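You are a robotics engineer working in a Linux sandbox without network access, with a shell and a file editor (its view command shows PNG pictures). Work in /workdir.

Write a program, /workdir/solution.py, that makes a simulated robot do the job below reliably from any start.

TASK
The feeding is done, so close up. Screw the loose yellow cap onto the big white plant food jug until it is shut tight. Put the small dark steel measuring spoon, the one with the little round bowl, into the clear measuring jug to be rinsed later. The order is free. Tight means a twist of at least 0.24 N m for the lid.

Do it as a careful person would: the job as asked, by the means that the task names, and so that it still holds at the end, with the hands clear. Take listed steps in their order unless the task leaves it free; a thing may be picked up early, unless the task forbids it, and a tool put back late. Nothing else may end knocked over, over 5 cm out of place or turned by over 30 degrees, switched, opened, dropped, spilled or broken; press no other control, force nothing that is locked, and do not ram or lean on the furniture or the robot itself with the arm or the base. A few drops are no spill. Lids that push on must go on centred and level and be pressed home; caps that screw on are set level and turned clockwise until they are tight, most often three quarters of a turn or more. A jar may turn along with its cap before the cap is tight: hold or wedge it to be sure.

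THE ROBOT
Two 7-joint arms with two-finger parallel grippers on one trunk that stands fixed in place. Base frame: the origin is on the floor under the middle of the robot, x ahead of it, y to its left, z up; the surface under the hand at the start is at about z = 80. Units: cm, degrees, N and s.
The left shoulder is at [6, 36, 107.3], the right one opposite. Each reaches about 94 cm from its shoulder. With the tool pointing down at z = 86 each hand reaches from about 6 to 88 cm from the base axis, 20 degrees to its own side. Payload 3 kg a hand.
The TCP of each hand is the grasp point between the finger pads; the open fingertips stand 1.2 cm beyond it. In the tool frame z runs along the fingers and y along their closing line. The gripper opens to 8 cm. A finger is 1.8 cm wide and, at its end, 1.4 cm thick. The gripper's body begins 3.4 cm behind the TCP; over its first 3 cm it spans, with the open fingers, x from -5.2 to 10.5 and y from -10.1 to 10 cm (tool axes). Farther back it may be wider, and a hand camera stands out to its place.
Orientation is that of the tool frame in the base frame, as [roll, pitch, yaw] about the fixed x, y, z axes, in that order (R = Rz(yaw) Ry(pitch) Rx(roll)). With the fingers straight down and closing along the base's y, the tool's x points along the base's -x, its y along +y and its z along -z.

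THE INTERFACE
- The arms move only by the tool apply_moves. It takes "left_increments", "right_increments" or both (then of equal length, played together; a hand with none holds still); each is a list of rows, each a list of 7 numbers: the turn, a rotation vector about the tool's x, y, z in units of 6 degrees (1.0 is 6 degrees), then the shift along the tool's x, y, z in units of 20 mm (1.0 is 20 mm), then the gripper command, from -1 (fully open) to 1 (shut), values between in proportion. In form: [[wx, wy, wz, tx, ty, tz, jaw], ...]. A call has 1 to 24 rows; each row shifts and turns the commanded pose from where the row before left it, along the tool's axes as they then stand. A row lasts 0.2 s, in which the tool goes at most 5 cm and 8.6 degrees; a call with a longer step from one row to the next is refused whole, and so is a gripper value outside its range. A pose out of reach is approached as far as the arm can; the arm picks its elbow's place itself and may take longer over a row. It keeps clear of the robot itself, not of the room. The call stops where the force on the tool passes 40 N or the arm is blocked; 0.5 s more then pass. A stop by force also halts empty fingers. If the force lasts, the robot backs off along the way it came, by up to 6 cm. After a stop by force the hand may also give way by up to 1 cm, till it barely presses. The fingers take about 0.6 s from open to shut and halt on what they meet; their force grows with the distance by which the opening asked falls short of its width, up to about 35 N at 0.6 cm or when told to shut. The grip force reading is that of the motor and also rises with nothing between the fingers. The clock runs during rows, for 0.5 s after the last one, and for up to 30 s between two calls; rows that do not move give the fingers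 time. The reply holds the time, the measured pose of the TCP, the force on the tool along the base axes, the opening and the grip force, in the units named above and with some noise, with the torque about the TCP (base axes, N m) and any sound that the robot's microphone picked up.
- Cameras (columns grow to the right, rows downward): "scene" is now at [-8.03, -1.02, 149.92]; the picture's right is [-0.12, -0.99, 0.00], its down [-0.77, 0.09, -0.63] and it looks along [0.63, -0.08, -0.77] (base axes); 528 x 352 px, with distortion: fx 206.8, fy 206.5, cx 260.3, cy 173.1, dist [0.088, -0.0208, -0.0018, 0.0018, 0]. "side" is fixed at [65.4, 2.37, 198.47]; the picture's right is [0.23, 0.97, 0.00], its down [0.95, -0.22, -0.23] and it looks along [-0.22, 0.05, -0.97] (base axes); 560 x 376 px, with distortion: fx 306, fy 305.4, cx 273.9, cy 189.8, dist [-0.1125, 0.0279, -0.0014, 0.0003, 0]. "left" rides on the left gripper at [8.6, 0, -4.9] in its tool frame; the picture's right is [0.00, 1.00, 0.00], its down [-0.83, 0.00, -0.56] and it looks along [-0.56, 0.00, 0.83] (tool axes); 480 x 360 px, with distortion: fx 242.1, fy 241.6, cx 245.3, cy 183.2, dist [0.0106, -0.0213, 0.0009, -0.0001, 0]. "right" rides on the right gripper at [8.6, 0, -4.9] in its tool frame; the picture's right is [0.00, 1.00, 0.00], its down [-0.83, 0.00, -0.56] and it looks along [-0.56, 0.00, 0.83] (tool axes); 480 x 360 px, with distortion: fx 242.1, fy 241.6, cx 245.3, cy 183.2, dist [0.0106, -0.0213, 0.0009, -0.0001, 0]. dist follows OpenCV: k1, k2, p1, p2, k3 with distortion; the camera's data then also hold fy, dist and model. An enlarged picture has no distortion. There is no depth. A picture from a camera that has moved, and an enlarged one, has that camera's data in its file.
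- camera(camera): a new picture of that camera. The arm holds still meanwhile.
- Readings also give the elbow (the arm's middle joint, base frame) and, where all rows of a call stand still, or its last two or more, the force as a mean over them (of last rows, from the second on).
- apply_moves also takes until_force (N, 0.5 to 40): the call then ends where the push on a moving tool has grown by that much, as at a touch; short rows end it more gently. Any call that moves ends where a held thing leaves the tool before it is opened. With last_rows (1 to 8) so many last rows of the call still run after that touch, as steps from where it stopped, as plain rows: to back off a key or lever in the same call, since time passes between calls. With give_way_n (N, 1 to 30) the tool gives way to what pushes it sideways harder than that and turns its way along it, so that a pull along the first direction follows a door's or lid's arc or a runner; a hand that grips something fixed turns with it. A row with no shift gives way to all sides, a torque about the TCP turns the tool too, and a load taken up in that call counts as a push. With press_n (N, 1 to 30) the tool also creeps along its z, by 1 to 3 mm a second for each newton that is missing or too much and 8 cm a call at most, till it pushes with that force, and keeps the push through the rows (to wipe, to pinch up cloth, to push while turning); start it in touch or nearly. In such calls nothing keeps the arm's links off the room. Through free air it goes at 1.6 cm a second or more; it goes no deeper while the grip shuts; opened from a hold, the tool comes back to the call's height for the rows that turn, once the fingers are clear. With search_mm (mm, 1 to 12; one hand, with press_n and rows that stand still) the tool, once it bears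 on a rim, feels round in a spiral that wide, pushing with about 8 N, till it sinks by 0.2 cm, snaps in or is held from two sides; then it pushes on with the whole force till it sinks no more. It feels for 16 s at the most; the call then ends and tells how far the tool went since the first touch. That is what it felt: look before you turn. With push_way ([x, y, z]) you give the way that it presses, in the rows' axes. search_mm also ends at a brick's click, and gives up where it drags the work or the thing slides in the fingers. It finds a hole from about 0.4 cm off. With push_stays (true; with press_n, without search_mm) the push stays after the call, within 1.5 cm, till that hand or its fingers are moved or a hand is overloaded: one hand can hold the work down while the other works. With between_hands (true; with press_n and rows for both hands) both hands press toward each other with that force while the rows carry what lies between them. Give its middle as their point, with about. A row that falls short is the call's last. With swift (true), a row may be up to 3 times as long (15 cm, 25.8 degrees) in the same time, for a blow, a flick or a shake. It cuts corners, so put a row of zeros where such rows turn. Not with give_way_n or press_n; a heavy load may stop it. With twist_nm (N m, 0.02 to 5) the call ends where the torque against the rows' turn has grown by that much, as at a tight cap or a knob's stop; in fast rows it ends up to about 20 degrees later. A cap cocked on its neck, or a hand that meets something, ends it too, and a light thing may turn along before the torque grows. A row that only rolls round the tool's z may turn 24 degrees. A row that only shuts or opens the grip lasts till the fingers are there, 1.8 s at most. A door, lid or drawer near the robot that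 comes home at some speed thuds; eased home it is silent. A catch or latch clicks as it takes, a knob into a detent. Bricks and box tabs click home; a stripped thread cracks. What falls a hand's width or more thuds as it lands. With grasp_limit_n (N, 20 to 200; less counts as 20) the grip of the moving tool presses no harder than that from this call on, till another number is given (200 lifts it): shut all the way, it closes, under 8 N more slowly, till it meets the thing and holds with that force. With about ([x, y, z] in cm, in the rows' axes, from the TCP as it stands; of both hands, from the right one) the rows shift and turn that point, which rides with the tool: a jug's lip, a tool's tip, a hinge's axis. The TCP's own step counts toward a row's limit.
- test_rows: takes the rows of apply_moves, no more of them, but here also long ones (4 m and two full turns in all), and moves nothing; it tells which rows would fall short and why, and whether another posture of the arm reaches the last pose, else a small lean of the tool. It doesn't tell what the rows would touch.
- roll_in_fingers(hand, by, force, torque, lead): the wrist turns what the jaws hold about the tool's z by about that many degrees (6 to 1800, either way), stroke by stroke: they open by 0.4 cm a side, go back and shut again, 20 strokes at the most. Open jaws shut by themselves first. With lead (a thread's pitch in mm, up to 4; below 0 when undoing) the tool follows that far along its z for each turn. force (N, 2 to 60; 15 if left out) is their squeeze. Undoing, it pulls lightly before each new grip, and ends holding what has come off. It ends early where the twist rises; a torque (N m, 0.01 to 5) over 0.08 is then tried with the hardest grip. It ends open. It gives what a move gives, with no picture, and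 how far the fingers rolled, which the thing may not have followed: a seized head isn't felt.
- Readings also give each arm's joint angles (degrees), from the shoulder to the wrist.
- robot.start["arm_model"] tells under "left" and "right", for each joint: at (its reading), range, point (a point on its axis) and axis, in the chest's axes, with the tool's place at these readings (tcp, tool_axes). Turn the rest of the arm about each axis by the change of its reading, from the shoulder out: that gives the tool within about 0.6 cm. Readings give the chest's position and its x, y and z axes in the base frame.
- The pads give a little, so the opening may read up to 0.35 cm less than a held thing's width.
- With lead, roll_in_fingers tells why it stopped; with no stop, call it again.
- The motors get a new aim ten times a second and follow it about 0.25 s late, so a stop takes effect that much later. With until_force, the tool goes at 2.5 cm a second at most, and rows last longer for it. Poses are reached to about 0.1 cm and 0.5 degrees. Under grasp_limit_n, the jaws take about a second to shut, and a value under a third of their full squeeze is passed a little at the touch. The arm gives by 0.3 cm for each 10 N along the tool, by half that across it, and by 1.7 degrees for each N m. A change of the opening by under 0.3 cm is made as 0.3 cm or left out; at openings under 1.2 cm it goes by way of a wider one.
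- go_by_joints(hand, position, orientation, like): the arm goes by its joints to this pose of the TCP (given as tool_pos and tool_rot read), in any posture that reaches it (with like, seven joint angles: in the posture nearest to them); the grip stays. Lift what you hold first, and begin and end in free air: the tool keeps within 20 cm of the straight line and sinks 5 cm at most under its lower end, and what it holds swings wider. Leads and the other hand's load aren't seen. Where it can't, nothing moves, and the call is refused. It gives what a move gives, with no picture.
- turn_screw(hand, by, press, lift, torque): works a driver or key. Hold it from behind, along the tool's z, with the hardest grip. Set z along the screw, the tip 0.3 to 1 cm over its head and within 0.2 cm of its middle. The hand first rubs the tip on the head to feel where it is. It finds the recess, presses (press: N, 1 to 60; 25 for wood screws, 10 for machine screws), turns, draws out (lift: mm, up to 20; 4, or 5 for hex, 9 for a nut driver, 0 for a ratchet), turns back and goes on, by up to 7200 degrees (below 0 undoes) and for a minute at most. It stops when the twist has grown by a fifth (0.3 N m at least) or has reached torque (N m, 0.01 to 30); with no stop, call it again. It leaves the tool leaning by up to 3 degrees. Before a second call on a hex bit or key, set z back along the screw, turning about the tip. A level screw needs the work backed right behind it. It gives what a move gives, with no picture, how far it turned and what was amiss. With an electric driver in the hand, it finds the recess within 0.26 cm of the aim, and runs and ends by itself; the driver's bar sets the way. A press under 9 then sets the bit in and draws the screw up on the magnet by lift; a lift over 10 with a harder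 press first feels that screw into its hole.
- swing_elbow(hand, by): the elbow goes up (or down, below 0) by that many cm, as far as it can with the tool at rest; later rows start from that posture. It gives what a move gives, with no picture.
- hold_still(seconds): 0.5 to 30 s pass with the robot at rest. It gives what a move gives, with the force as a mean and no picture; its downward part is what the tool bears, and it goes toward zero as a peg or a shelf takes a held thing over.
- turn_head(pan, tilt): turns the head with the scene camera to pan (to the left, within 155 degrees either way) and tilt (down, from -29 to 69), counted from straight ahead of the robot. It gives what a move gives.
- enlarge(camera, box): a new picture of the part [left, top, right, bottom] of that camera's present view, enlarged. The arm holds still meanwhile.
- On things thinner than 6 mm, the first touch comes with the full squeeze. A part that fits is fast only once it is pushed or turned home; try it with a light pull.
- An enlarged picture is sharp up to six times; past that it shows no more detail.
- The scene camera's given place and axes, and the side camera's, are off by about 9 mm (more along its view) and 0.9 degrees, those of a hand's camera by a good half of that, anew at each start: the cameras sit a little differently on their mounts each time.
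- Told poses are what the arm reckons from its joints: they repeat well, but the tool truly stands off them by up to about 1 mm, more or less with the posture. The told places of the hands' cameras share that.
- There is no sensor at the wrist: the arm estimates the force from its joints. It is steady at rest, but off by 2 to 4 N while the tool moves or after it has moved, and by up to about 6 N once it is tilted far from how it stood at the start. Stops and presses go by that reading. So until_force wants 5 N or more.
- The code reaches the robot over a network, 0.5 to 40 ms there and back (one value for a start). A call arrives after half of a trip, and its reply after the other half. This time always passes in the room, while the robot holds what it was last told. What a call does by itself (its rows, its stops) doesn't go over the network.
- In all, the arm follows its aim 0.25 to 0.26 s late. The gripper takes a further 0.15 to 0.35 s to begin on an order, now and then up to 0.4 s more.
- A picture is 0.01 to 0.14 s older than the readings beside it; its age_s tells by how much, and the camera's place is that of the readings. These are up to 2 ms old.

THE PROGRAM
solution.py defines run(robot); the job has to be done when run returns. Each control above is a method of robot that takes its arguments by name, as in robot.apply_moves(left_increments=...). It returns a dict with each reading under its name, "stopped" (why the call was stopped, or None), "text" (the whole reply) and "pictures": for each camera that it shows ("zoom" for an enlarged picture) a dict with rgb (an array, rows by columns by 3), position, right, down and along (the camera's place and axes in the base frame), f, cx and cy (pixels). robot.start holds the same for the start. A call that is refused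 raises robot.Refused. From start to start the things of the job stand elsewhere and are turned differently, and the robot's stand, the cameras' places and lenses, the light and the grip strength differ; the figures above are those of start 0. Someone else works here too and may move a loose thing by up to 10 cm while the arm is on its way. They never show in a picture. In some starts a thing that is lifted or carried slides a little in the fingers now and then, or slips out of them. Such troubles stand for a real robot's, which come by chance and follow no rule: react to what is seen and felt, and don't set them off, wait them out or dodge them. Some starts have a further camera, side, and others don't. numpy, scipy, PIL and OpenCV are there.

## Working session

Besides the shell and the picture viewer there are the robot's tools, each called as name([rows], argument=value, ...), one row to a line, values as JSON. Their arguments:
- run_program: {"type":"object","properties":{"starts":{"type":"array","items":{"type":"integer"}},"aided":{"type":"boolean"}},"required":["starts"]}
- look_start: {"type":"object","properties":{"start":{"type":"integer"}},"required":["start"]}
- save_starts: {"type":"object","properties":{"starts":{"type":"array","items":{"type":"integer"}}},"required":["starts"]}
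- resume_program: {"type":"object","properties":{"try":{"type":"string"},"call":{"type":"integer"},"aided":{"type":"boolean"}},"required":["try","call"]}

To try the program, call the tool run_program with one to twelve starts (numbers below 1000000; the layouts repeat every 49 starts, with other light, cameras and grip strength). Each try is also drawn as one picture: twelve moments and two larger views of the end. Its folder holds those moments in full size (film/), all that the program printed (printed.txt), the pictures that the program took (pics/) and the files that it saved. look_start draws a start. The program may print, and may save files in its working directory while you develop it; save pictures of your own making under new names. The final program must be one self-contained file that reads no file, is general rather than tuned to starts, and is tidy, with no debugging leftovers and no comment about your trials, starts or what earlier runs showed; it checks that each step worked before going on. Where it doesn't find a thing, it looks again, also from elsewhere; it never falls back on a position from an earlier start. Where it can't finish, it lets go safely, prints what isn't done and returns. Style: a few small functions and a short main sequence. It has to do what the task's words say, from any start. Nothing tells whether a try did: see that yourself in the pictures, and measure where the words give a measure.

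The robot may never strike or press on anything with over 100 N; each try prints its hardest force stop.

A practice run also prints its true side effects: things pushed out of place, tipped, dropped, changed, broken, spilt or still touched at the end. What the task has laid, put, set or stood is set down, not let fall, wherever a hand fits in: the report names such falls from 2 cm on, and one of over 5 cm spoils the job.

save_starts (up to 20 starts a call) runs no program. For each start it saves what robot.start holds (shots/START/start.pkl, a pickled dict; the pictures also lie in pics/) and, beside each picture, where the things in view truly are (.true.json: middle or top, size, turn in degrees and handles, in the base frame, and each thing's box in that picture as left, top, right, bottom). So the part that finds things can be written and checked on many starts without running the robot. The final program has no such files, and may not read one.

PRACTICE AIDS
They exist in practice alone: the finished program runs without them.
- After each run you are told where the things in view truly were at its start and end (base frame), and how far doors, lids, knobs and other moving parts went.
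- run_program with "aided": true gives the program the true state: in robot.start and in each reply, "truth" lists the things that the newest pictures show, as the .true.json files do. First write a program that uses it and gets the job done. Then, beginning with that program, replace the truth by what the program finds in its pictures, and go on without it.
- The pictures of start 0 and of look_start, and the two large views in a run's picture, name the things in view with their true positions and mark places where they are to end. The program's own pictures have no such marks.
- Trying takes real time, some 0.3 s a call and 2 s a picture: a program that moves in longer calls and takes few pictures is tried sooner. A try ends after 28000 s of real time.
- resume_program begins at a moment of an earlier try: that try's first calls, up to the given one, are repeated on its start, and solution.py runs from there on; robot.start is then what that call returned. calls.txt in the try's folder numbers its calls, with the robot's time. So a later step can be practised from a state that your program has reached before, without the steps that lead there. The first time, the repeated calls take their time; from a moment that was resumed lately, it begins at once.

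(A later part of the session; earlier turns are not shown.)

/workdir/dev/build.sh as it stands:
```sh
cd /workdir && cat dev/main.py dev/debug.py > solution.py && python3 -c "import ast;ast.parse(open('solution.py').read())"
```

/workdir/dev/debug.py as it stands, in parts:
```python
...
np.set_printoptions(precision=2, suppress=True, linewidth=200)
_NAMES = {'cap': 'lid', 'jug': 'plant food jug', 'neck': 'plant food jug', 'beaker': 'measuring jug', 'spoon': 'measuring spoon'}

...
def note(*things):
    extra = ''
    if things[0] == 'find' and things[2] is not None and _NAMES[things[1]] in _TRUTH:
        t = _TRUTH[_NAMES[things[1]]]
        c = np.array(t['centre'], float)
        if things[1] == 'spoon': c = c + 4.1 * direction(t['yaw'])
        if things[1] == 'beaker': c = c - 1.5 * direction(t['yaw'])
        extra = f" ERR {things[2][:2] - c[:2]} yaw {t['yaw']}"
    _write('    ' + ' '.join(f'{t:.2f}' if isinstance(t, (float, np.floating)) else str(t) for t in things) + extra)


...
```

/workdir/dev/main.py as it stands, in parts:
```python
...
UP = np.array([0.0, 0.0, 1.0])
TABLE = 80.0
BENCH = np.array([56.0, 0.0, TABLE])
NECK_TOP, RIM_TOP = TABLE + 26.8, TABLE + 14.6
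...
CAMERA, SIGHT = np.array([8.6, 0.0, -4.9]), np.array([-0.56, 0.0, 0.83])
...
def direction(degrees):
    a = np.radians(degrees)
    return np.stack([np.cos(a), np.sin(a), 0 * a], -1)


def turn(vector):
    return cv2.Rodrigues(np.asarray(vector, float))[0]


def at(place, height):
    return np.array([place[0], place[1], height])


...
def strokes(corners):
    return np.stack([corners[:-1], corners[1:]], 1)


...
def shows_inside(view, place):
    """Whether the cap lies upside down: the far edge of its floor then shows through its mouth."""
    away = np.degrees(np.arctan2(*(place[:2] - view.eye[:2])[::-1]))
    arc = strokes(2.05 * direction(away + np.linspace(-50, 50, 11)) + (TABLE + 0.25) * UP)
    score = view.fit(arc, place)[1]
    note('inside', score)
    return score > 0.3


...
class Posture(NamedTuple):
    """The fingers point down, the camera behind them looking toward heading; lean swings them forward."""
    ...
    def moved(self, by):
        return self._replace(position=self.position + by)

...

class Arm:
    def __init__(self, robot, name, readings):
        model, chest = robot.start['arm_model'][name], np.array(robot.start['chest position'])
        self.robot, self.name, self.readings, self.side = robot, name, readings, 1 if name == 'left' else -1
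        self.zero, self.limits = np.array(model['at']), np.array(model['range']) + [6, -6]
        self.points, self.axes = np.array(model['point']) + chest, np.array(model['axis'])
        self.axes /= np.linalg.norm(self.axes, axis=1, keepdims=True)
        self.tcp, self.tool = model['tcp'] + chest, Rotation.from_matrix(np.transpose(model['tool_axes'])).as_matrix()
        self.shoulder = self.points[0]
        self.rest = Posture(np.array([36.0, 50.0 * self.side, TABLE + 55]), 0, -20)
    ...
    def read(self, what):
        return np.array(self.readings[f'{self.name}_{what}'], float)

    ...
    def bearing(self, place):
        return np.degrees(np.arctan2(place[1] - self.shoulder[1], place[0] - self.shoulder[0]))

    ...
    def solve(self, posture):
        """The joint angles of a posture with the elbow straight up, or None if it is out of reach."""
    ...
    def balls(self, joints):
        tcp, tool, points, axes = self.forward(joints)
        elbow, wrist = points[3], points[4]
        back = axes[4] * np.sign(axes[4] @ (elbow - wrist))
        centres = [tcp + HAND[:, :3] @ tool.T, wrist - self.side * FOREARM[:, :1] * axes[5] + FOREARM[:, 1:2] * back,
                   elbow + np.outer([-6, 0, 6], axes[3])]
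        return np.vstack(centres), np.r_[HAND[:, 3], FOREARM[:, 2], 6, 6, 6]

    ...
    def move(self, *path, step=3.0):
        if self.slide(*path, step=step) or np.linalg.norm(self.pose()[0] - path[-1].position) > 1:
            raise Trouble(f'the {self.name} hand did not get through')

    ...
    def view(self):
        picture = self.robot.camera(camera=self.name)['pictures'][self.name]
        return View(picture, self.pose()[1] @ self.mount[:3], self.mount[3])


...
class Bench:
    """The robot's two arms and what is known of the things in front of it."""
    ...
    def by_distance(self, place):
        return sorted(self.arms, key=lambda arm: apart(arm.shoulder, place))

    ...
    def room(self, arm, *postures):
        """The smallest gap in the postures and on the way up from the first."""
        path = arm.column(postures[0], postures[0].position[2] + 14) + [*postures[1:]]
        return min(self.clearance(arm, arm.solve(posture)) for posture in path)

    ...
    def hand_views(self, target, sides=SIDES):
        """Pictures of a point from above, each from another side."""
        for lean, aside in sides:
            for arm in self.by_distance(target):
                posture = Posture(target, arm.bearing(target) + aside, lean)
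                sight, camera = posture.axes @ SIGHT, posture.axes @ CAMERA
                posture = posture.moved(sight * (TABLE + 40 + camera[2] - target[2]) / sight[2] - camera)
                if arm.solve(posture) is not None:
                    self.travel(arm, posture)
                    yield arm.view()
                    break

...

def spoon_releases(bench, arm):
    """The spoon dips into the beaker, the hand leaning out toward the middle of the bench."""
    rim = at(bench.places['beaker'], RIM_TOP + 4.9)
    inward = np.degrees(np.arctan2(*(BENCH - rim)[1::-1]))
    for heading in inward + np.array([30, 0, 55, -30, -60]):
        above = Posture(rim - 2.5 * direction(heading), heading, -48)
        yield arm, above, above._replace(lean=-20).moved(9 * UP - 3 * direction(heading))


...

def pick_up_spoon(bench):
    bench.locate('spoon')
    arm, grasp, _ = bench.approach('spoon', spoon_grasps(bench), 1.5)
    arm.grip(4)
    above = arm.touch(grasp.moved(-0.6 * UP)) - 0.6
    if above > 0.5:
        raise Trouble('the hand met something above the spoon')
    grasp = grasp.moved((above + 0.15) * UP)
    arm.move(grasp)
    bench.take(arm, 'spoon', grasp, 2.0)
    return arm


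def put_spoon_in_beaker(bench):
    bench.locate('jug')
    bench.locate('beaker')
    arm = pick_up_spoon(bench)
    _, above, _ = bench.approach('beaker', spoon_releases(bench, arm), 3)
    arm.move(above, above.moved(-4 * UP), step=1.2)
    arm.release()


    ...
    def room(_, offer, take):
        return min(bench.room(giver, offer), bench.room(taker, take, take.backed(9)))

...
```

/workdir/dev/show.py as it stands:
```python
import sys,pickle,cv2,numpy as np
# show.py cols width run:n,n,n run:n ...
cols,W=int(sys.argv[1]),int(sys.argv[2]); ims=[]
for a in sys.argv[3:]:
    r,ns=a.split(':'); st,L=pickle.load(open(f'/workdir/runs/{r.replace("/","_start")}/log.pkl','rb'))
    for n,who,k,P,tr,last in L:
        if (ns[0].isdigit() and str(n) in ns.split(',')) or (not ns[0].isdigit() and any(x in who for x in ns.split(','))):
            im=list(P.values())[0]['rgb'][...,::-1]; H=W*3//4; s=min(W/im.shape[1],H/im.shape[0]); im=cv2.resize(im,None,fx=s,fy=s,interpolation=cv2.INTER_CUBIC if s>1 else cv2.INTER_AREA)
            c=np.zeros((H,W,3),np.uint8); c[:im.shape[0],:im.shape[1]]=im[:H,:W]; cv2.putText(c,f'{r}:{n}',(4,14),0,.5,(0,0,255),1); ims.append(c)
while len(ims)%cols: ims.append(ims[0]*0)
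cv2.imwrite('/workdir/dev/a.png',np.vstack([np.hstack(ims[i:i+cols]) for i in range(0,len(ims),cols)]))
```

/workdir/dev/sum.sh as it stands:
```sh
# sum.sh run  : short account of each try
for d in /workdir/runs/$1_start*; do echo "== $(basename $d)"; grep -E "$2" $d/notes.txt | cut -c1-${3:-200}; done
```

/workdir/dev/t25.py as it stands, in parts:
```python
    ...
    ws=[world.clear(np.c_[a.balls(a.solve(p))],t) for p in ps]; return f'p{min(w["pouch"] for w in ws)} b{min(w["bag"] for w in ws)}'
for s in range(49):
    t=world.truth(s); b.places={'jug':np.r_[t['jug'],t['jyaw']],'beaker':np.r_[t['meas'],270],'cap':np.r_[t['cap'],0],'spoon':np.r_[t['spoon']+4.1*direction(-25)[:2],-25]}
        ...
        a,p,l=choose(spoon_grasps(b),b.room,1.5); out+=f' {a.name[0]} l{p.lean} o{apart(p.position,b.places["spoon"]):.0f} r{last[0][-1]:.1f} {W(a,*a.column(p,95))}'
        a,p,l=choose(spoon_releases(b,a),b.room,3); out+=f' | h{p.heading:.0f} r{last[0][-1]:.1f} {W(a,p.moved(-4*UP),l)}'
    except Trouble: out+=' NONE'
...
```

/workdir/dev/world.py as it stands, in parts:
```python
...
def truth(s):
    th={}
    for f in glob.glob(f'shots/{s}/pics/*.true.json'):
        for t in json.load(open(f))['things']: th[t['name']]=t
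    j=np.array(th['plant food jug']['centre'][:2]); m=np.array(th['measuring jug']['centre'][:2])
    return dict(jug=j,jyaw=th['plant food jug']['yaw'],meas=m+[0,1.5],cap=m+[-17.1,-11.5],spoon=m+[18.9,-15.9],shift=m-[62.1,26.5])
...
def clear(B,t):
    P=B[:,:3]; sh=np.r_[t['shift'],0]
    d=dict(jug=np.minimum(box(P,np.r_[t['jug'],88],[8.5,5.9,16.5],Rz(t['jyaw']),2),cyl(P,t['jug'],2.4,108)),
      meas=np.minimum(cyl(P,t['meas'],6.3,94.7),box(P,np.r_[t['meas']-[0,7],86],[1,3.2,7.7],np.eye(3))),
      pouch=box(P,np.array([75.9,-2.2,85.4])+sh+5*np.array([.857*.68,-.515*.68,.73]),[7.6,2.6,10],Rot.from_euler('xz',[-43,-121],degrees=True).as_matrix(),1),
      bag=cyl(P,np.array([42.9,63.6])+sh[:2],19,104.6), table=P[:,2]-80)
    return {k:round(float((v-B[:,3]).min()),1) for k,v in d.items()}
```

```bash
cd /workdir && cat > dev/t26.py <<'E'
import sys,time,pickle,types; sys.path.insert(0,'dev')
import main; from main import *; import world
main.note=lambda *a:None
d=pickle.load(open('shots/0/start.pkl','rb')); b=Bench(types.SimpleNamespace(start=d))
for s in (4,8,40,41,46,48):
    t=world.truth(s); b.places={'jug':np.r_[t['jug'],t['jyaw']],'beaker':np.r_[t['meas'],270],'spoon':np.r_[t['spoon']+4.1*direction(-25)[:2],-25]}
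    place=b.places['spoon']; print(s,t['jug'],t['jyaw'],place.round(1))
    for a in b.arms:
        out=a.name[0]
        for lean,back in [(18,8),(10,8),(0,8),(-10,8),(-20,8),(10,7),(10,6),(0,6),(-12,6),(-25,5)]:
            g=Posture(at(place,TABLE+1.45)-back*direction(place[2]),place[2],lean); r=b.room(a,g,g.moved(9*UP))
            p=world.clear(np.c_[a.balls(a.solve(g))],t)['pouch'] if r>-99 else 0
            out+=f' |{lean},{back}: {r:.1f} p{p}'
        print('  ',out)
E
python3 dev/t26.py
```

```text
4 [ 46.6 -20.9] -10.0 [ 79.7 -16.1 -25. ]
   l |18,8: -0.9 p0.7 |10,8: -0.1 p0.5 |0,8: -inf p0 |-10,8: -inf p0 |-20,8: -inf p0 |10,7: 0.0 p-0.1 |10,6: -inf p0 |0,6: -inf p0 |-12,6: -inf p0 |-25,5: -inf p0
   r |18,8: -0.4 p0.7 |10,8: 1.1 p0.5 |0,8: 3.7 p0.2 |-10,8: 4.3 p-0.5 |-20,8: 3.7 p-1.3 |10,7: 1.2 p-0.1 |10,6: 1.5 p-0.5 |0,6: 4.0 p-1.2 |-12,6: 3.8 p-2.1 |-25,5: 1.4 p-4.1
8 [ 50.1 -25.9] -174.0 [ 84.7 -21.1 -25. ]
   l |18,8: -inf p0 |10,8: -inf p0 |0,8: -inf p0 |-10,8: -inf p0 |-20,8: -inf p0 |10,7: -inf p0 |10,6: -inf p0 |0,6: -inf p0 |-12,6: -inf p0 |-25,5: -inf p0
   r |18,8: -1.1 p0.7 |10,8: 1.0 p0.5 |0,8: 3.0 p0.2 |-10,8: 2.2 p-0.5 |-20,8: 0.2 p-1.3 |10,7: 1.1 p-0.1 |10,6: 1.3 p-0.5 |0,6: 2.2 p-1.2 |-12,6: 0.8 p-2.1 |-25,5: -inf p0
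40 [46.9 -4.5] 72.0 [ 79.7   3.9 -25. ]
   l |18,8: -1.0 p0.7 |10,8: -0.2 p0.5 |0,8: 2.0 p0.2 |-10,8: 4.0 p-0.5 |-20,8: 4.9 p-1.3 |10,7: 0.3 p-0.1 |10,6: 0.9 p-0.5 |0,6: 2.8 p-1.2 |-12,6: 5.0 p-2.1 |-25,5: -inf p0
   r |18,8: -2.2 p0.7 |10,8: -1.8 p0.5 |0,8: -1.8 p0.2 |-10,8: -inf p0 |-20,8: -inf p0 |10,7: -2.3 p-0.1 |10,6: -2.7 p-0.5 |0,6: -inf p0 |-12,6: -inf p0 |-25,5: -inf p0
41 [ 28.7 -19.7] 123.0 [ 79.7  -6.1 -25. ]
   l |18,8: -0.7 p0.7 |10,8: 2.0 p0.5 |0,8: 4.9 p0.2 |-10,8: -inf p0 |-20,8: -inf p0 |10,7: 2.5 p-0.1 |10,6: 3.1 p-0.5 |0,6: 5.4 p-1.2 |-12,6: -inf p0 |-25,5: -inf p0
   r |18,8: 0.5 p0.7 |10,8: 1.5 p0.5 |0,8: 4.2 p0.2 |-10,8: 3.8 p-0.5 |-20,8: -0.1 p-1.3 |10,7: 1.7 p-0.1 |10,6: 2.0 p-0.5 |0,6: 4.7 p-1.2 |-12,6: 1.1 p-2.1 |-25,5: -inf p0
46 [ 49.2 -16.8] -9.0 [ 84.7 -11.1 -25. ]
   l |18,8: -0.7 p0.7 |10,8: -inf p0 |0,8: -inf p0 |-10,8: -inf p0 |-20,8: -inf p0 |10,7: -inf p0 |10,6: -inf p0 |0,6: -inf p0 |-12,6: -inf p0 |-25,5: -inf p0
   r |18,8: -0.5 p0.7 |10,8: 0.9 p0.5 |0,8: 1.1 p0.2 |-10,8: -0.3 p-0.5 |-20,8: -inf p0 |10,7: 0.7 p-0.1 |10,6: 0.5 p-0.5 |0,6: 0.1 p-1.2 |-12,6: -inf p0 |-25,5: -inf p0
48 [ 56.8 -23.5] -93.0 [ 84.7 -21.1 -25. ]
   l |18,8: -inf p0 |10,8: -inf p0 |0,8: -inf p0 |-10,8: -inf p0 |-20,8: -inf p0 |10,7: -inf p0 |10,6: -inf p0 |0,6: -inf p0 |-12,6: -inf p0 |-25,5: -inf p0
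   r |18,8: -5.5 p0.7 |10,8: -3.3 p0.5 |0,8: -0.1 p0.2 |-10,8: 1.8 p-0.5 |-20,8: -0.8 p-1.3 |10,7: -2.5 p-0.1 |10,6: -1.7 p-0.5 |0,6: 1.4 p-1.2 |-12,6: 0.2 p-2.1 |-25,5: -inf p0
```

```bash
cd /workdir && python3 - <<'E'
s=open('dev/main.py').read()
a=s.index('def spoon_releases'); b=s.index('def pick_up_spoon')
s=s[:a]+'''def spoon_releases(bench, arm, lean):
    """The spoon, taken with this lean, dips into the beaker; the hand leans out toward the middle of the bench."""
    more = max(-lean, 0)
    rim = at(bench.places['beaker'], RIM_TOP + 4.9 + 0.08 * more)
    for heading in azimuth(BENCH - rim) + np.array([30, 0, 55, -30, -60]):
        above = Posture(rim - 2.5 * direction(heading), heading, -48 - more)
        yield arm, above, above._replace(lean=-20).moved(9 * UP - 3 * direction(heading))


def spoon_grasps(bench):
    place = bench.places['spoon']
    for lean, arm in itertools.product((10, 0, 18, -6, -15, -25), bench.by_distance(place)):
        if any(bench.room(*option) > 2 for option in spoon_releases(bench, arm, lean)):
            grasp = Posture(at(place, TABLE + 1.45) - 8.1 * direction(place[2]), place[2], lean)
            yield arm, grasp, grasp.moved(9 * UP)


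'''+s[b:]
s=s.replace("spoon_releases(bench, arm), 3)","spoon_releases(bench, arm, arm.source.lean), 3)")
s=s.replace('''def turn(vector):''','''def azimuth(vector):
    return np.degrees(np.arctan2(vector[1], vector[0]))


def turn(vector):''')
s=s.replace("return np.degrees(np.arctan2(place[1] - self.shoulder[1], place[0] - self.shoulder[0]))","return azimuth(place - self.shoulder)")
s=s.replace('''    away = np.degrees(np.arctan2(*(place[:2] - view.eye[:2])[::-1]))
    arc = strokes(2.05 * direction(away + np.linspace(-50, 50, 11)) + (TABLE + 0.25) * UP)''','''    arc = strokes(2.05 * direction(azimuth(place - view.eye) + np.linspace(-50, 50, 11)) + (TABLE + 0.25) * UP)''')
open('dev/main.py','w').write(s)
t=open('dev/t25.py').read().replace("spoon_releases(b,a)","spoon_releases(b,a,p.lean)").replace("for s in range(49)","for s in (0,4,8,18,40,41,46,48)")
open('dev/t25.py','w').write(t)
d=open('dev/debug.py').read().replace("'neck': 'plant food jug',","'neck': 'plant food jug', 'lid': 'lid',")
open('dev/debug.py','w').write(d)
E
python3 dev/t25.py | tail -8; sh dev/build.sh
```

```text
0 l l10 o8 r2.1 p0.5 b14.8 | h-72 r3.7 p22.3 b13.4 || l h107 l-35 r3.0 p25.3 b11.6 | h-51 r2.3 | l h0 || [48. 10.] l55 r-90 9.1 p38.2 b25.6 p30.6 b36.0 2.5
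4 r l0 o8 r3.6 p0.3 b28.1 | h-80 r3.7 p22.6 b13.8 || l h-54 l20 r1.4 p27.2 b12.4 | h-54 r2.3 | r h0 || [ 56. -10.] l-70 r-90 4.2 p32.0 b21.3 p23.5 b34.0 3.0
8 r l0 o8 r3.1 p0.3 b27.2 | h192 r3.5 p22.0 b9.8 || l h-68 l20 r2.8 p25.2 b12.9 | h-55 r2.3 | r h0 || [ 40. -10.] l-70 r-90 4.4 p46.9 b17.4 p38.7 b26.3 3.0
18 l l10 o8 r1.7 p0.5 b0.7 | h-80 r3.7 p22.6 b13.8 || l h-114 l20 r2.5 p20.7 b14.4 | h-64 r2.3 | r h0 || [ 48. -10.] l-70 r-90 6.1 p36.9 b19.7 p28.5 b31.9 2.9
40 l l0 o8 r1.9 p0.3 b13.6 | h-63 r3.7 p21.4 b13.2 || r h-21 l10 r3.1 p26.9 b19.0 | h38 r2.3 | r h0 || [40. 10.] l-80 r90 9.4 p35.7 b31.9 p41.1 b10.4 0.6
41 r l10 o8 r1.5 p0.5 b27.9 | h-65 r3.7 p21.6 b13.3 || l h-47 l0 r4.3 p25.6 b17.8 | h-68 r2.3 | r h0 || [40.  0.] l-90 r-90 6.9 p41.0 b10.7 p33.8 b31.0 0.3
46 r l0 o8 r1.2 p0.3 b28.4 | h-72 r3.7 p22.3 b13.4 || l h-76 l20 r2.4 p24.0 b15.1 | h-51 r2.3 | r h0 || [ 40. -10.] l-70 r-90 4.4 p43.2 b21.0 p36.5 b35.8 3.1
48 r l-6 o8 r2.0 p-0.1 b28.5 | h162 r4.1 p22.7 b8.1 || r h-2 l20 r3.7 p26.3 b19.0 | h14 r2.3 | r h0 || [ 48. -10.] l-70 r90 11.4 p37.1 b27.4 p41.3 b9.8 1.3
```

run_program(starts=[55,48], aided=true)

```text
start 55: the program ran to its end; ended at 234 s after 111 calls; force stops 0; side effects: none; picture: runs/023_start55/film.png
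truly, at the start (base frame, cm): plant food jug middle [30.5, -6.3, 93.4], turned -68.0 degrees; measuring spoon middle [76.0, 5.6, 80.4], turned -25.0 degrees; measuring jug middle [57.1, 21.5, 87.3], turned -90.0 degrees
truly, at the end (base frame, cm): plant food jug middle [30.4, -6.3, 93.4], turned -74.0 degrees; measuring spoon middle [56.6, 24.8, 85.1], turned -63.0 degrees; measuring jug middle [57.1, 21.6, 87.3], turned -90.0 degrees; grow bag rim middle [37.9, 58.6, 99.3]
put_spoon_in_beaker: the beaker is not where it was

start 48: the program ran to its end; ended at 191 s after 99 calls; force stops 0; side effects: none; picture: runs/023_start48/film.png
truly, at the start (base frame, cm): plant food jug middle [56.8, -23.5, 93.4], turned -93.0 degrees; measuring spoon middle [81.0, -19.4, 80.4], turned -25.0 degrees; measuring jug middle [62.1, -3.5, 87.3], turned -90.0 degrees; grow bag rim middle [42.9, 33.6, 99.3]
truly, at the end (base frame, cm): plant food jug middle [56.8, -23.6, 93.4], turned -96.0 degrees; measuring spoon middle [62.7, -2.5, 84.5], turned 161.0 degrees; measuring jug middle [62.1, -3.4, 87.3], turned -90.0 degrees; grow bag rim middle [42.9, 33.6, 99.3]; lid middle [56.8, -23.6, 106.1], turned 18.0 degrees
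```

```bash
cd /workdir && cat runs/023_start55/notes.txt | cut -c1-260 | sed -e 's/ F=.*T=\[[^]]*\]//' | sed -n 1,62p; sh dev/sum.sh 023 "find|inside|dark|seat|search|roll|TROUBLE|choose" 120 | tail -48
```

```text
    TRUTH plant food jug [30.5, -6.3, 93.4] yaw -68.0 tilt 0
    TRUTH measuring spoon [76.0, 5.6, 80.4] yaw -25.0 tilt 10
    TRUTH measuring jug [57.1, 21.5, 87.3] yaw -90.0 tilt 1
1 go_by_joints go<cross<park<head_view t=4.6 left [36.09, 49.97, 135.03] [-180.0, -20.1, 180.0] w=8.0  
2 go_by_joints go<cross<park<head_view t=7.3 right [36.13, -49.93, 134.97] [-180.0, -19.9, -179.8] w=8.0  
3 turn_head head_view<lookouts<guesses<locate<put_spoon_in_beaker
4 camera head_view<lookouts<guesses<locate<put_spoon_in_beaker
5 enlarge head_view<lookouts<guesses<locate<put_spoon_in_beaker
    find jug [ 31.14  -7.24 112.  ] 0.47 ERR [ 0.64 -0.94] yaw -68.0
6 go_by_joints go<cross<travel<hand_views t=12.9 right [32.88, -5.3, 120.01] [-179.9, -26.1, -131.4] w=8.0  
    TRUTH lid [40.0, 10.0, 81.1] yaw -90.0 tilt 0
7 camera view<hand_views<locate<put_spoon_in_beaker<attempt
    find lid [30.76 -6.3   0.  ] 0.00 ERR [ -9.24 -16.3 ] yaw -90.0
    find neck [30.58 -6.6   0.  ] 0.58 ERR [ 0.08 -0.3 ] yaw -68.0
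8 go_by_joints go<cross<park<head_view t=16.0 right [36.01, -50.08, 134.99] [180.0, -19.8, -179.8] w=8.0  
9 turn_head head_view<lookouts<guesses<locate<put_spoon_in_beaker
10 camera head_view<lookouts<guesses<locate<put_spoon_in_beaker
11 enlarge head_view<lookouts<guesses<locate<put_spoon_in_beaker
    find beaker [ 59.05  22.37 274.  ] 0.31 ERR [ 1.95 -0.63] yaw -90.0
12 go_by_joints go<cross<travel<hand_views t=20.4 left [59.89, 22.26, 120.04] [-179.8, -26.1, 165.6] w=8.0  
13 camera view<hand_views<locate<put_spoon_in_beaker<attempt
    find beaker [ 56.96  22.92 268.  ] 0.44 ERR [-0.14 -0.08] yaw -90.0
14 go_by_joints go<cross<park<head_view t=23.2 left [36.12, 49.98, 134.98] [-179.9, -20.0, -179.9] w=8.0  
15 turn_head head_view<lookouts<guesses<locate<pick_up_spoon
16 camera head_view<lookouts<guesses<locate<pick_up_spoon
17 enlarge head_view<lookouts<guesses<locate<pick_up_spoon
    find spoon [ 82.45   3.17 336.75] 0.46 ERR [ 2.74 -0.7 ] yaw -25.0
18 go_by_joints go<cross<travel<hand_views t=27.3 left [59.26, 13.16, 120.03] [-179.9, 4.8, 156.8] w=8.0  
19 camera view<hand_views<locate<pick_up_spoon<put_spoon_in_beaker
    find spoon [ 79.2    4.06 335.75] 0.35 ERR [-0.52  0.2 ] yaw -25.0
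    choose left [71.82  7.39 81.45] 335.75 10.00 0.00 room 2.00
20 go_by_joints go<cross<travel<approach t=29.0 left [71.82, 7.37, 105.99] [179.8, 9.7, 155.9] w=8.0  
21 apply_moves slide<move t=31.3 left [71.82, 7.36, 90.54] [-179.7, 10.1, 155.5] w=8.0  
22 camera view<approach<pick_up_spoon<put_spoon_in_beaker<attempt
    find spoon [ 79.63   3.89 335.25] 0.40 ERR [-0.09  0.02] yaw -25.0
23 apply_moves grip<pick_up_spoon<put_spoon_in_beaker t=32.8 left [71.81, 7.36, 90.54] [-179.7, 10.1, 155.5] w=4.0  
24 apply_moves slide<touch t=38.2 left [72.16, 7.27, 83.43] [-179.9, 10.4, 155.5] w=4.0  
25 apply_moves slide<touch t=40.6 left [72.23, 7.26, 81.27] [-179.9, 10.4, 155.5] w=4.0 stopped in row 9 (left hand): the force on the tool changed by as much as was asked; the commanded pose now lies on the row's line, 
26 apply_moves slide<move t=41.4 left [72.24, 7.23, 81.37] [179.9, 9.8, 155.0] w=4.0  
27 apply_moves grip<take<pick_up_spoon t=42.7 left [72.24, 7.24, 81.37] [179.9, 9.7, 155.0] w=1.8  
    choose left [55.8  25.14 99.5 ] -62.40 -48.00 0.00 room 3.70
28 apply_moves slide<move t=45.1 left [72.13, 7.16, 106.08] [179.8, 9.7, 154.9] w=1.8  
    TRUTH measuring spoon [75.9, 5.5, 105.1] yaw -24.0 tilt 10
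29 go_by_joints go<cross<travel<approach t=47.7 left [54.4, 27.74, 108.52] [179.8, -20.1, 117.7] w=1.8  
    TRUTH measuring spoon [55.9, 25.1, 105.6] yaw -61.0 tilt 20
30 camera view<approach<put_spoon_in_beaker<attempt<achieve
    find beaker [ 57.13  23.36 296.  ] 0.25 ERR [0.03 0.36] yaw -90.0
    TROUBLE put_spoon_in_beaker the beaker is not where it was
31 apply_moves grip<let_go<attempt t=48.7 left [54.4, 27.75, 108.52] [179.8, -20.1, 117.7] w=1.8  
    choose left [72.27  7.28 81.42] 335.25 10.00 0.00 room 2.19
32 go_by_joints go<cross<travel<let_go t=50.7 left [72.33, 7.22, 106.01] [-180.0, 9.9, 155.1] w=1.8  
    TRUTH measuring spoon [76.1, 5.6, 105.0] yaw -23.0 tilt 10
33 apply_moves slide<move t=53.8 left [72.24, 7.31, 83.4] [179.9, 10.2, 155.2] w=1.8  
    TRUTH measuring spoon [76.0, 5.7, 82.5] yaw -23.0 tilt 11
34 apply_moves slide<touch t=55.7 left [72.36, 7.24, 81.48] [-180.0, 9.7, 155.7] w=1.8  
    TRUTH measuring spoon [76.1, 5.6, 80.5] yaw -23.0 tilt 10
35 apply_moves grip<release<let_go t=56.9 left [72.36, 7.25, 81.47] [-180.0, 9.8, 155.6] w=3.3  
36 apply_moves slide<move t=58.6 left [72.35, 7.25, 89.43] [-180.0, 9.8, 155.6] w=3.3  
37 apply_moves grip<release<let_go t=60.3 left [72.36, 7.26, 89.43] [-180.0, 9.8, 155.6] w=7.97  
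38 apply_moves slide<move t=62.2 left [72.33, 7.32, 106.02] [180.0, 9.7, 155.6] w=7.97  
39 go_by_joints go<cross<travel<hand_views t=64.3 left [57.92, 22.7, 120.0] [179.9, -25.6, 165.7] w=7.97  
40 camera view<hand_views<locate<spoon_is_in_beaker<attempt
    find beaker [ 59.05  22.37 274.  ] 0.31 ERR [ 1.95 -0.63] yaw -90.0
    find beaker [ 56.96  22.92 268.  ] 0.44 ERR [-0.14 -0.08] yaw -90.0
    find spoon [ 82.45   3.17 336.75] 0.46 ERR [ 2.74 -0.7 ] yaw -25.0
    find spoon [ 79.2    4.06 335.75] 0.35 ERR [-0.52  0.2 ] yaw -25.0
    choose left [71.82  7.39 81.45] 335.75 10.00 0.00 room 2.00
    find spoon [ 79.63   3.89 335.25] 0.40 ERR [-0.09  0.02] yaw -25.0
    choose left [55.8  25.14 99.5 ] -62.40 -48.00 0.00 room 3.70
    find beaker [ 57.13  23.36 296.  ] 0.25 ERR [0.03 0.36] yaw -90.0
    TROUBLE put_spoon_in_beaker the beaker is not where it was
    choose left [72.27  7.28 81.42] 335.25 10.00 0.00 room 2.19
    find beaker [ 56.94  22.89 272.  ] 0.44 ERR [-0.16 -0.11] yaw -90.0
    dark 0.60
    find lid [30.64 -6.06  0.  ] 0.00 ERR [ -9.36 -16.06] yaw -90.0
    find neck [30.54 -6.53  0.  ] 0.60 ERR [ 0.04 -0.23] yaw -68.0
    find beaker [ 57.    22.95 272.  ] 0.43 ERR [-0.1  -0.05] yaw -90.0
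    find spoon [ 82.64   3.27 338.5 ] 0.47 ERR [ 2.76 -0.72] yaw -23.0
    find spoon [ 79.34   4.15 337.5 ] 0.52 ERR [-0.53  0.15] yaw -23.0
    choose left [71.86  7.25 81.45] 337.50 10.00 0.00 room 1.79
    find spoon [ 79.8   4.  337. ] 0.42 ERR [-0.08  0.  ] yaw -23.0
    choose left [55.85 25.17 99.5 ] -62.51 -48.00 0.00 room 3.70
    find beaker [ 57.12  23.38 296.  ] 0.27 ERR [0.02 0.38] yaw -90.0
    find beaker [ 56.88  23.08 272.  ] 0.42 ERR [-0.22 -0.02] yaw -90.0
    dark 0.29
    find lid [30.87 -6.88  0.  ] 0.00 ERR [ -9.13 -16.88] yaw -90.0
    find neck [30.54 -6.53  0.  ] 0.60 ERR [ 0.04 -0.23] yaw -68.0
    find lid [30.96 -6.33  0.  ] 0.00 ERR [ -9.04 -16.33] yaw -90.0
    find neck [30.66 -6.1   0.  ] 0.56 ERR [0.16 0.2 ] yaw -68.0
    find jug [ 30.6   -6.31 112.  ] 0 ERR [ 0.1  -0.01] yaw -68.0
    find lid [30.96 -6.33  0.  ] 0.00 ERR [ -9.04 -16.33] yaw -90.0
    find cap [41.37  9.23  0.  ] 0.62 ERR [ 1.37 -0.77] yaw -90.0
    find cap [39.74 10.1   0.  ] 0.47 ERR [-0.26  0.1 ] yaw -90.0
    choose right [39.74 10.1  81.6 ] 203.82 20.00 0.00 room 3.66
    find cap [40.15 10.08  0.  ] 0.44 ERR [0.15 0.08] yaw -90.0
    inside 0.15
    choose right [ 30.6   -6.31 110.8 ] 50.38 20.00 0.00 room 2.30
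    seat 1.62
    search 0.07 [-0.3  -0.21  0.07]
    find lid [30.51 -6.59  0.  ] 0.55 ERR [ 0.01 -0.29] yaw 117.0
    find lid [30.6 -6.2  0. ] 0.54 ERR [0.1 0.1] yaw 117.0
    find jug [ 30.55  -6.4  112.  ] 0 ERR [ 0.05 -0.1 ] yaw -68.0
    find lid [30.6 -6.2  0. ] 0.54 ERR [0.1 0.1] yaw 117.0
    choose right [ 30.55  -6.4  110.8 ] 50.35 0.00 0.00 room 2.30
103 roll_in_fingers tighten_cap<close_jug<attempt<achieve t=219.3 right [30.49, -6.28, 106.54] [179.8, 0.0, -168.3] w=7.
    roll 256.00 the twist at the wrist rose to the torque asked for
    find lid [30.5  -6.47  0.  ] 0.55 ERR [ 0.1  -0.17] yaw -159.0
    find lid [30.55 -6.22  0.  ] 0.53 ERR [0.15 0.08] yaw -159.0
    find jug [ 30.53  -6.34 112.  ] 0 ERR [ 0.13 -0.04] yaw -74.0
    find lid [30.55 -6.22  0.  ] 0.53 ERR [0.15 0.08] yaw -159.0
```

View /workdir/runs/023_start48/film.png

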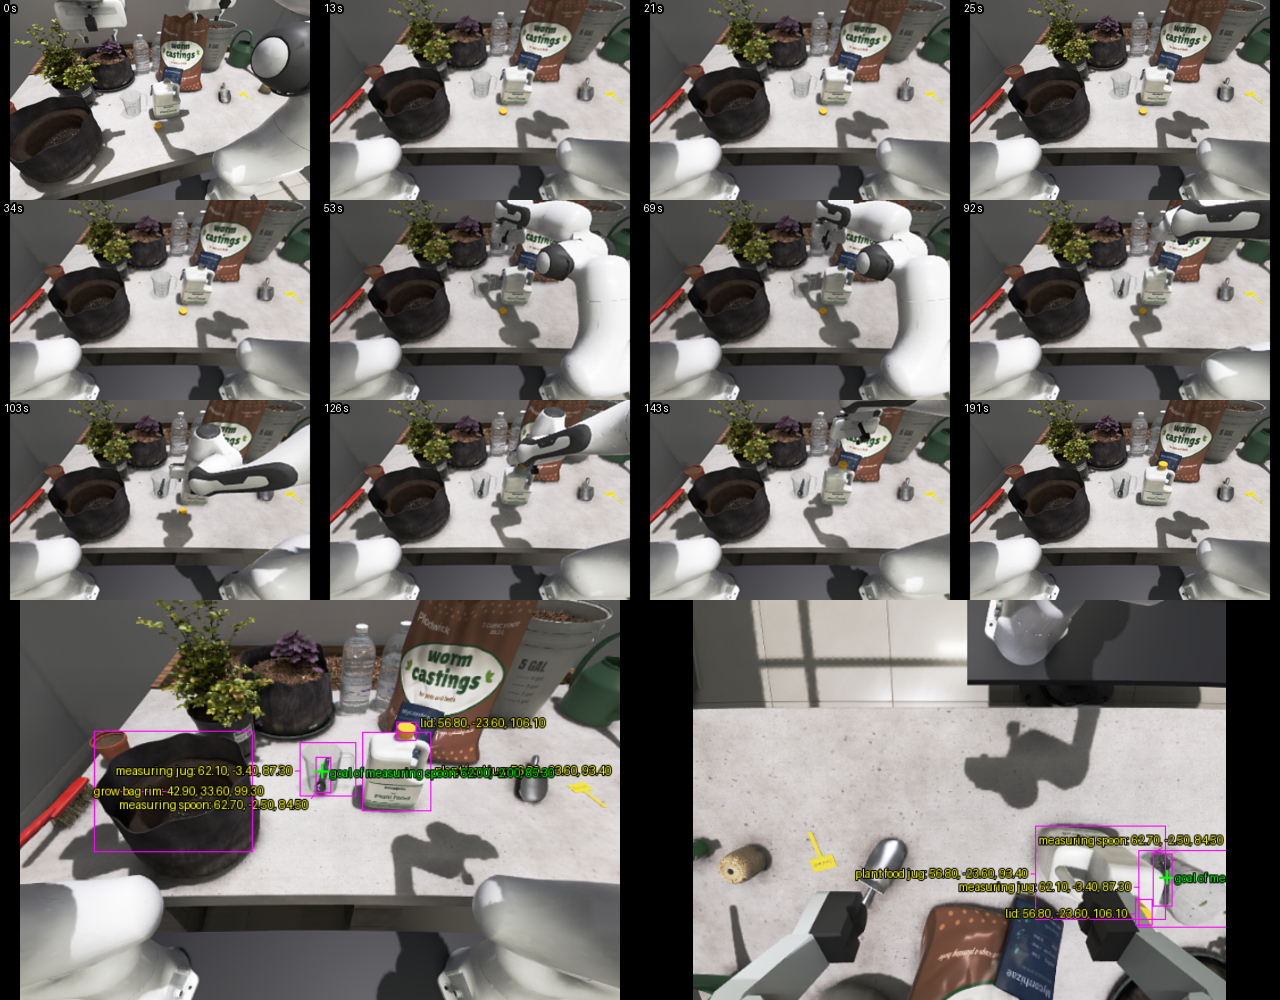

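```bash
cd /workdir && python3 dev/show.py 3 480 023/55:approach,spoon_is_in 023/48:approach,spoon_is_in; sh dev/sum.sh 023 "find|inside|dark|seat|search|roll|TROUBLE|choose" 100 | head -34
```

```text
== 023_start48
    find jug [ 53.79 -22.55  88.  ] 0.41 ERR [-3.01  0.95] yaw -93.0
    find lid [ 56.62 -23.12   0.  ] 0.00 ERR [11.62 -8.12] yaw -90.0
    find neck [ 56.61 -23.49   0.  ] 0.54 ERR [-0.19  0.01] yaw -93.0
    find beaker [ 60.97  -2.3  268.  ] 0.39 ERR [-1.13 -0.3 ] yaw -90.0
    find beaker [ 62.35  -2.12 270.  ] 0.34 ERR [ 0.25 -0.12] yaw -90.0
    find spoon [ 26.4  -37.78 249.88] 0.28 ERR [-58.32 -16.65] yaw -25.0
    find spoon [ 72.69  22.3  350.25] 0.23 ERR [-12.03  43.43] yaw -25.0
    find spoon [ 71.09 -41.56  87.75] 0.35 ERR [-13.62 -20.42] yaw -25.0
    find spoon [ 91.78   0.97 297.  ] 0.28 ERR [ 7.07 22.1 ] yaw -25.0
    find spoon [ 85.97 -33.26  79.  ] 0.25 ERR [  1.26 -12.13] yaw -25.0
    find spoon [ 48.57 -14.66 117.25] 0.29 ERR [-36.15   6.47] yaw -25.0
    find spoon [ 85.32 -21.19  14.38] 0.36 ERR [ 0.61 -0.06] yaw -25.0
    find spoon [ 75.95  23.23 300.5 ] 0.27 ERR [-8.76 44.36] yaw -25.0
    find spoon [ 85.13 -21.2  335.88] 0.50 ERR [ 0.41 -0.06] yaw -25.0
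    find spoon [ 85.01 -21.17 335.25] 0.51 ERR [ 0.29 -0.04] yaw -25.0
    choose right [ 77.65 -17.78  81.45] 335.25 -6.00 0.00 room 2.04
    find spoon [ 85.13 -21.31 335.38] 0.38 ERR [ 0.41 -0.18] yaw -25.0
    choose right [64.72 -2.91 99.98] 161.52 -54.00 0.00 room 3.96
    find beaker [ 61.8   -1.96 154.  ] 0.26 ERR [-0.3   0.04] yaw -90.0
    find beaker [ 62.36  -2.08 272.  ] 0.35 ERR [ 0.26 -0.18] yaw -90.0
    dark 0.29
    find lid [ 56.72 -24.09   0.  ] 0.00 ERR [11.72 -9.09] yaw -90.0
    find neck [ 56.69 -23.65   0.  ] 0.53 ERR [-0.11 -0.15] yaw -93.0
    find lid [ 57.02 -23.92   0.  ] 0.00 ERR [12.02 -8.92] yaw -90.0
    find neck [ 56.77 -23.55   0.  ] 0.58 ERR [-0.03 -0.05] yaw -93.0
    find jug [ 56.73 -23.6   88.  ] 0 ERR [-0.07 -0.1 ] yaw -93.0
    find lid [ 57.02 -23.92   0.  ] 0.00 ERR [12.02 -8.92] yaw -90.0
    find cap [ 44.07 -15.07   0.  ] 0.63 ERR [-0.93 -0.07] yaw -90.0
    find cap [ 45.24 -14.99   0.  ] 0.46 ERR [0.24 0.01] yaw -90.0
    choose right [ 45.24 -14.99  81.6 ] -1.84 20.00 0.00 room 3.33
    find cap [ 44.95 -15.     0.  ] 0.41 ERR [-0.05  0.  ] yaw -90.0
    inside 0.02
    choose right [ 56.73 -23.6  110.8 ] 13.73 20.00 0.00 room 2.30
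```

View /workdir/dev/a.png

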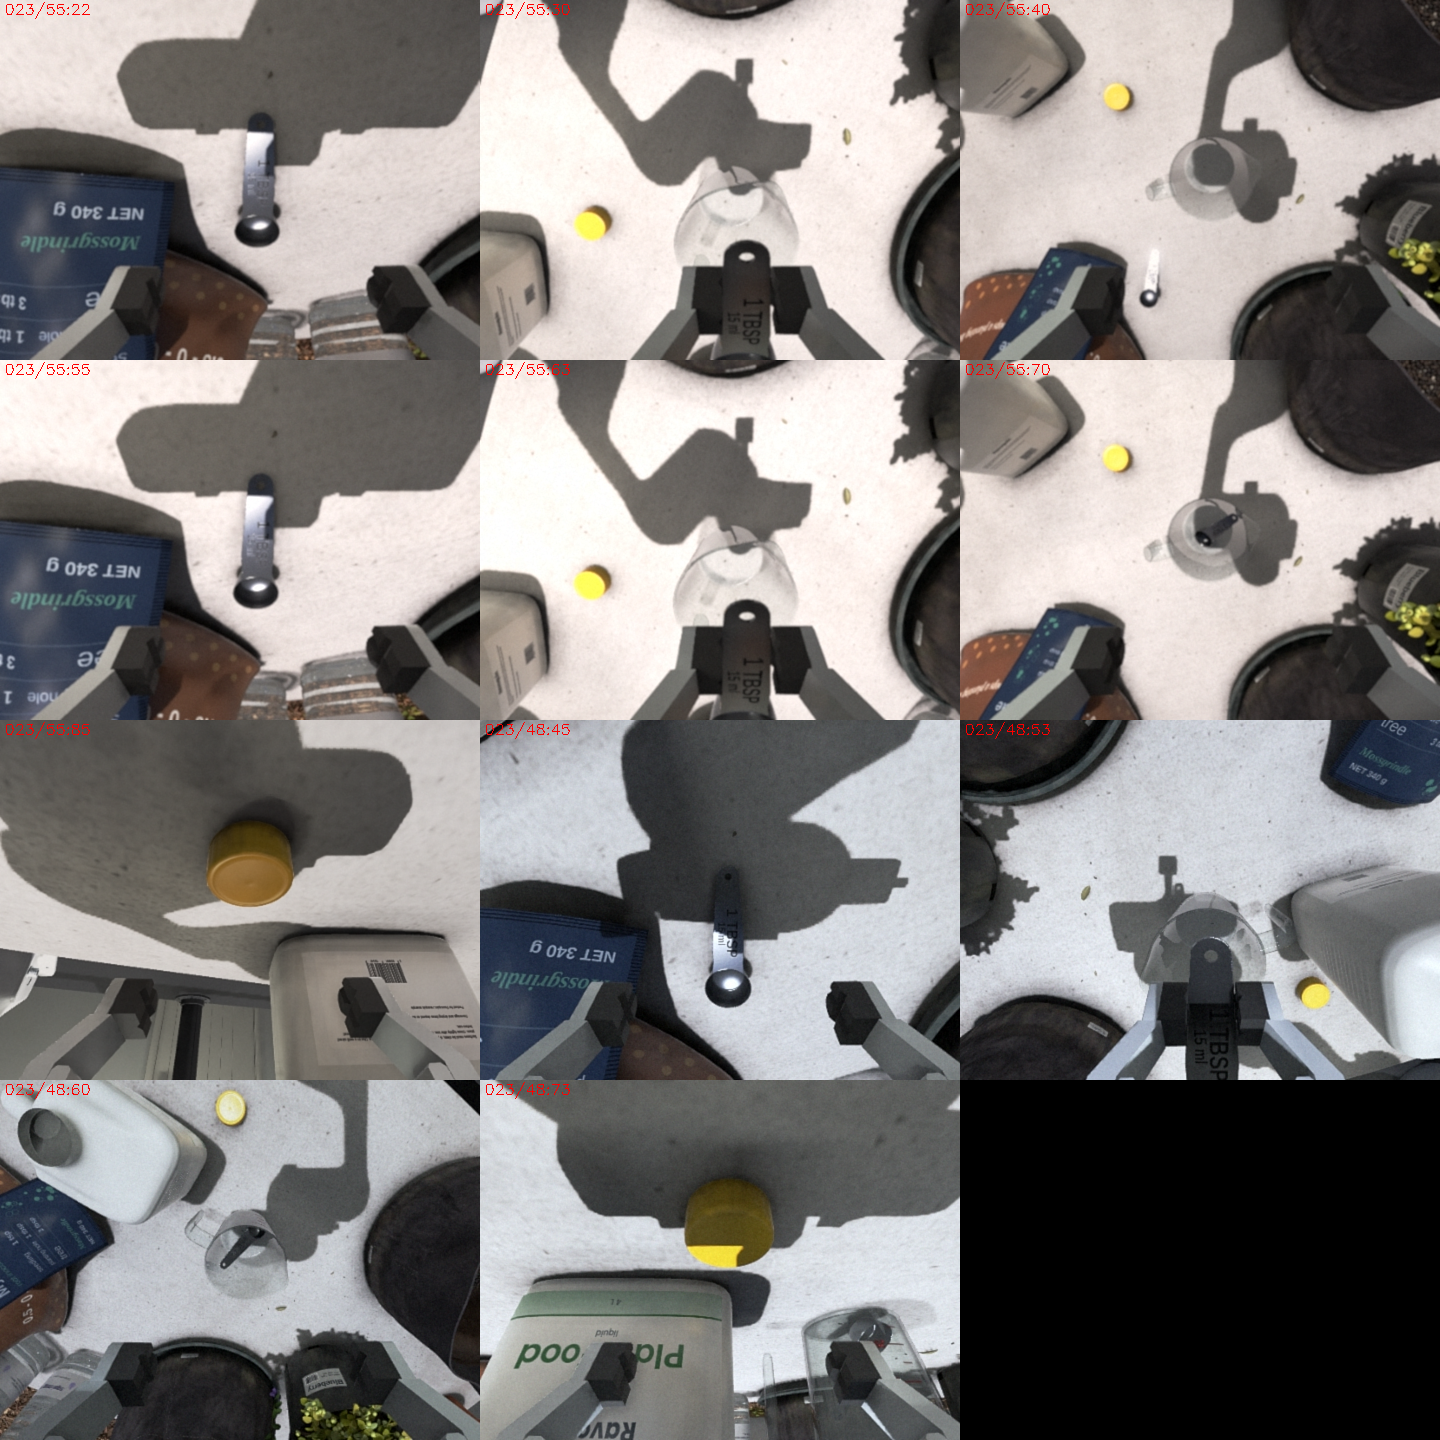

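```bash
cd /workdir && python3 - <<'E'
s=open('dev/main.py').read()
s=s.replace('''class Arm:
''','''def viewpoint(target, heading, lean, height):
    """The posture at a height from which the hand's camera has the target in the middle of its picture."""
    posture = Posture(target, heading, lean)
    sight, camera = posture.axes @ SIGHT, posture.axes @ CAMERA
    return posture.moved(sight * (height + camera[2] - target[2]) / sight[2] - camera)


class Arm:
''')
s=s.replace('''                posture = Posture(target, arm.bearing(target) + aside, lean)
                sight, camera = posture.axes @ SIGHT, posture.axes @ CAMERA
                posture = posture.moved(sight * (TABLE + 40 + camera[2] - target[2]) / sight[2] - camera)
''','''                posture = viewpoint(target, arm.bearing(target) + aside, lean, TABLE + 40)
''')
s=s.replace('''    more = max(-lean, 0)
    rim = at(bench.places['beaker'], RIM_TOP + 4.9 + 0.08 * more)
    for heading in azimuth(BENCH - rim) + np.array([30, 0, 55, -30, -60]):
        above = Posture(rim - 2.5 * direction(heading), heading, -48 - more)
        yield arm, above, above._replace(lean=-20).moved(9 * UP - 3 * direction(heading))
''','''    rim, more = at(bench.places['beaker'], RIM_TOP), max(-lean, 0)
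    for heading in azimuth(BENCH - rim) + np.array([30, 0, 55, -30, -60]):
        above = Posture(rim - 2.5 * direction(heading) + (4.9 + 0.08 * more) * UP, heading, -48 - more)
        yield arm, above, viewpoint(rim + 1.5 * direction(heading), heading, -24, RIM_TOP + 15)
''')
s=s.replace("    arm.move(above, above.moved(-4 * UP), step=1.2)","    arm.move(above.moved(5 * UP), above.moved(-4 * UP), step=1.4)")
open('dev/main.py','w').write(s)
d=open('dev/debug.py').read().replace("if things[0] == 'find' and things[2]","if things[:2] == ('find', 'lid') and things[3] == 0: return\n    if things[0] == 'find' and things[2]")
open('dev/debug.py','w').write(d)
E
python3 dev/t25.py | tail -8 | cut -c1-70; sh dev/build.sh
```

```text
0 l l10 o8 r2.1 p0.5 b14.8 | h-72 r3.7 p22.3 b15.2 || l h107 l-35 r3.0
4 r l0 o8 r3.6 p0.3 b28.1 | h-80 r3.7 p22.6 b15.3 || l h-54 l20 r1.4 p
8 r l0 o8 r3.1 p0.3 b27.2 | h192 r3.5 p22.0 b9.8 || l h-68 l20 r2.8 p2
18 l l10 o8 r1.7 p0.5 b0.7 | h-80 r3.7 p22.6 b15.3 || l h-114 l20 r2.5
40 l l0 o8 r1.9 p0.3 b13.6 | h-63 r3.7 p21.4 b15.1 || r h-21 l10 r3.1 
41 r l10 o8 r1.5 p0.5 b27.9 | h-65 r3.7 p21.6 b15.1 || l h-47 l0 r4.3 
46 r l0 o8 r1.2 p0.3 b28.4 | h-72 r3.7 p22.3 b15.2 || l h-76 l20 r2.4 
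48 r l-6 o8 r2.0 p-0.1 b28.5 | h162 r4.1 p22.7 b8.1 || r h-2 l20 r3.7 
```

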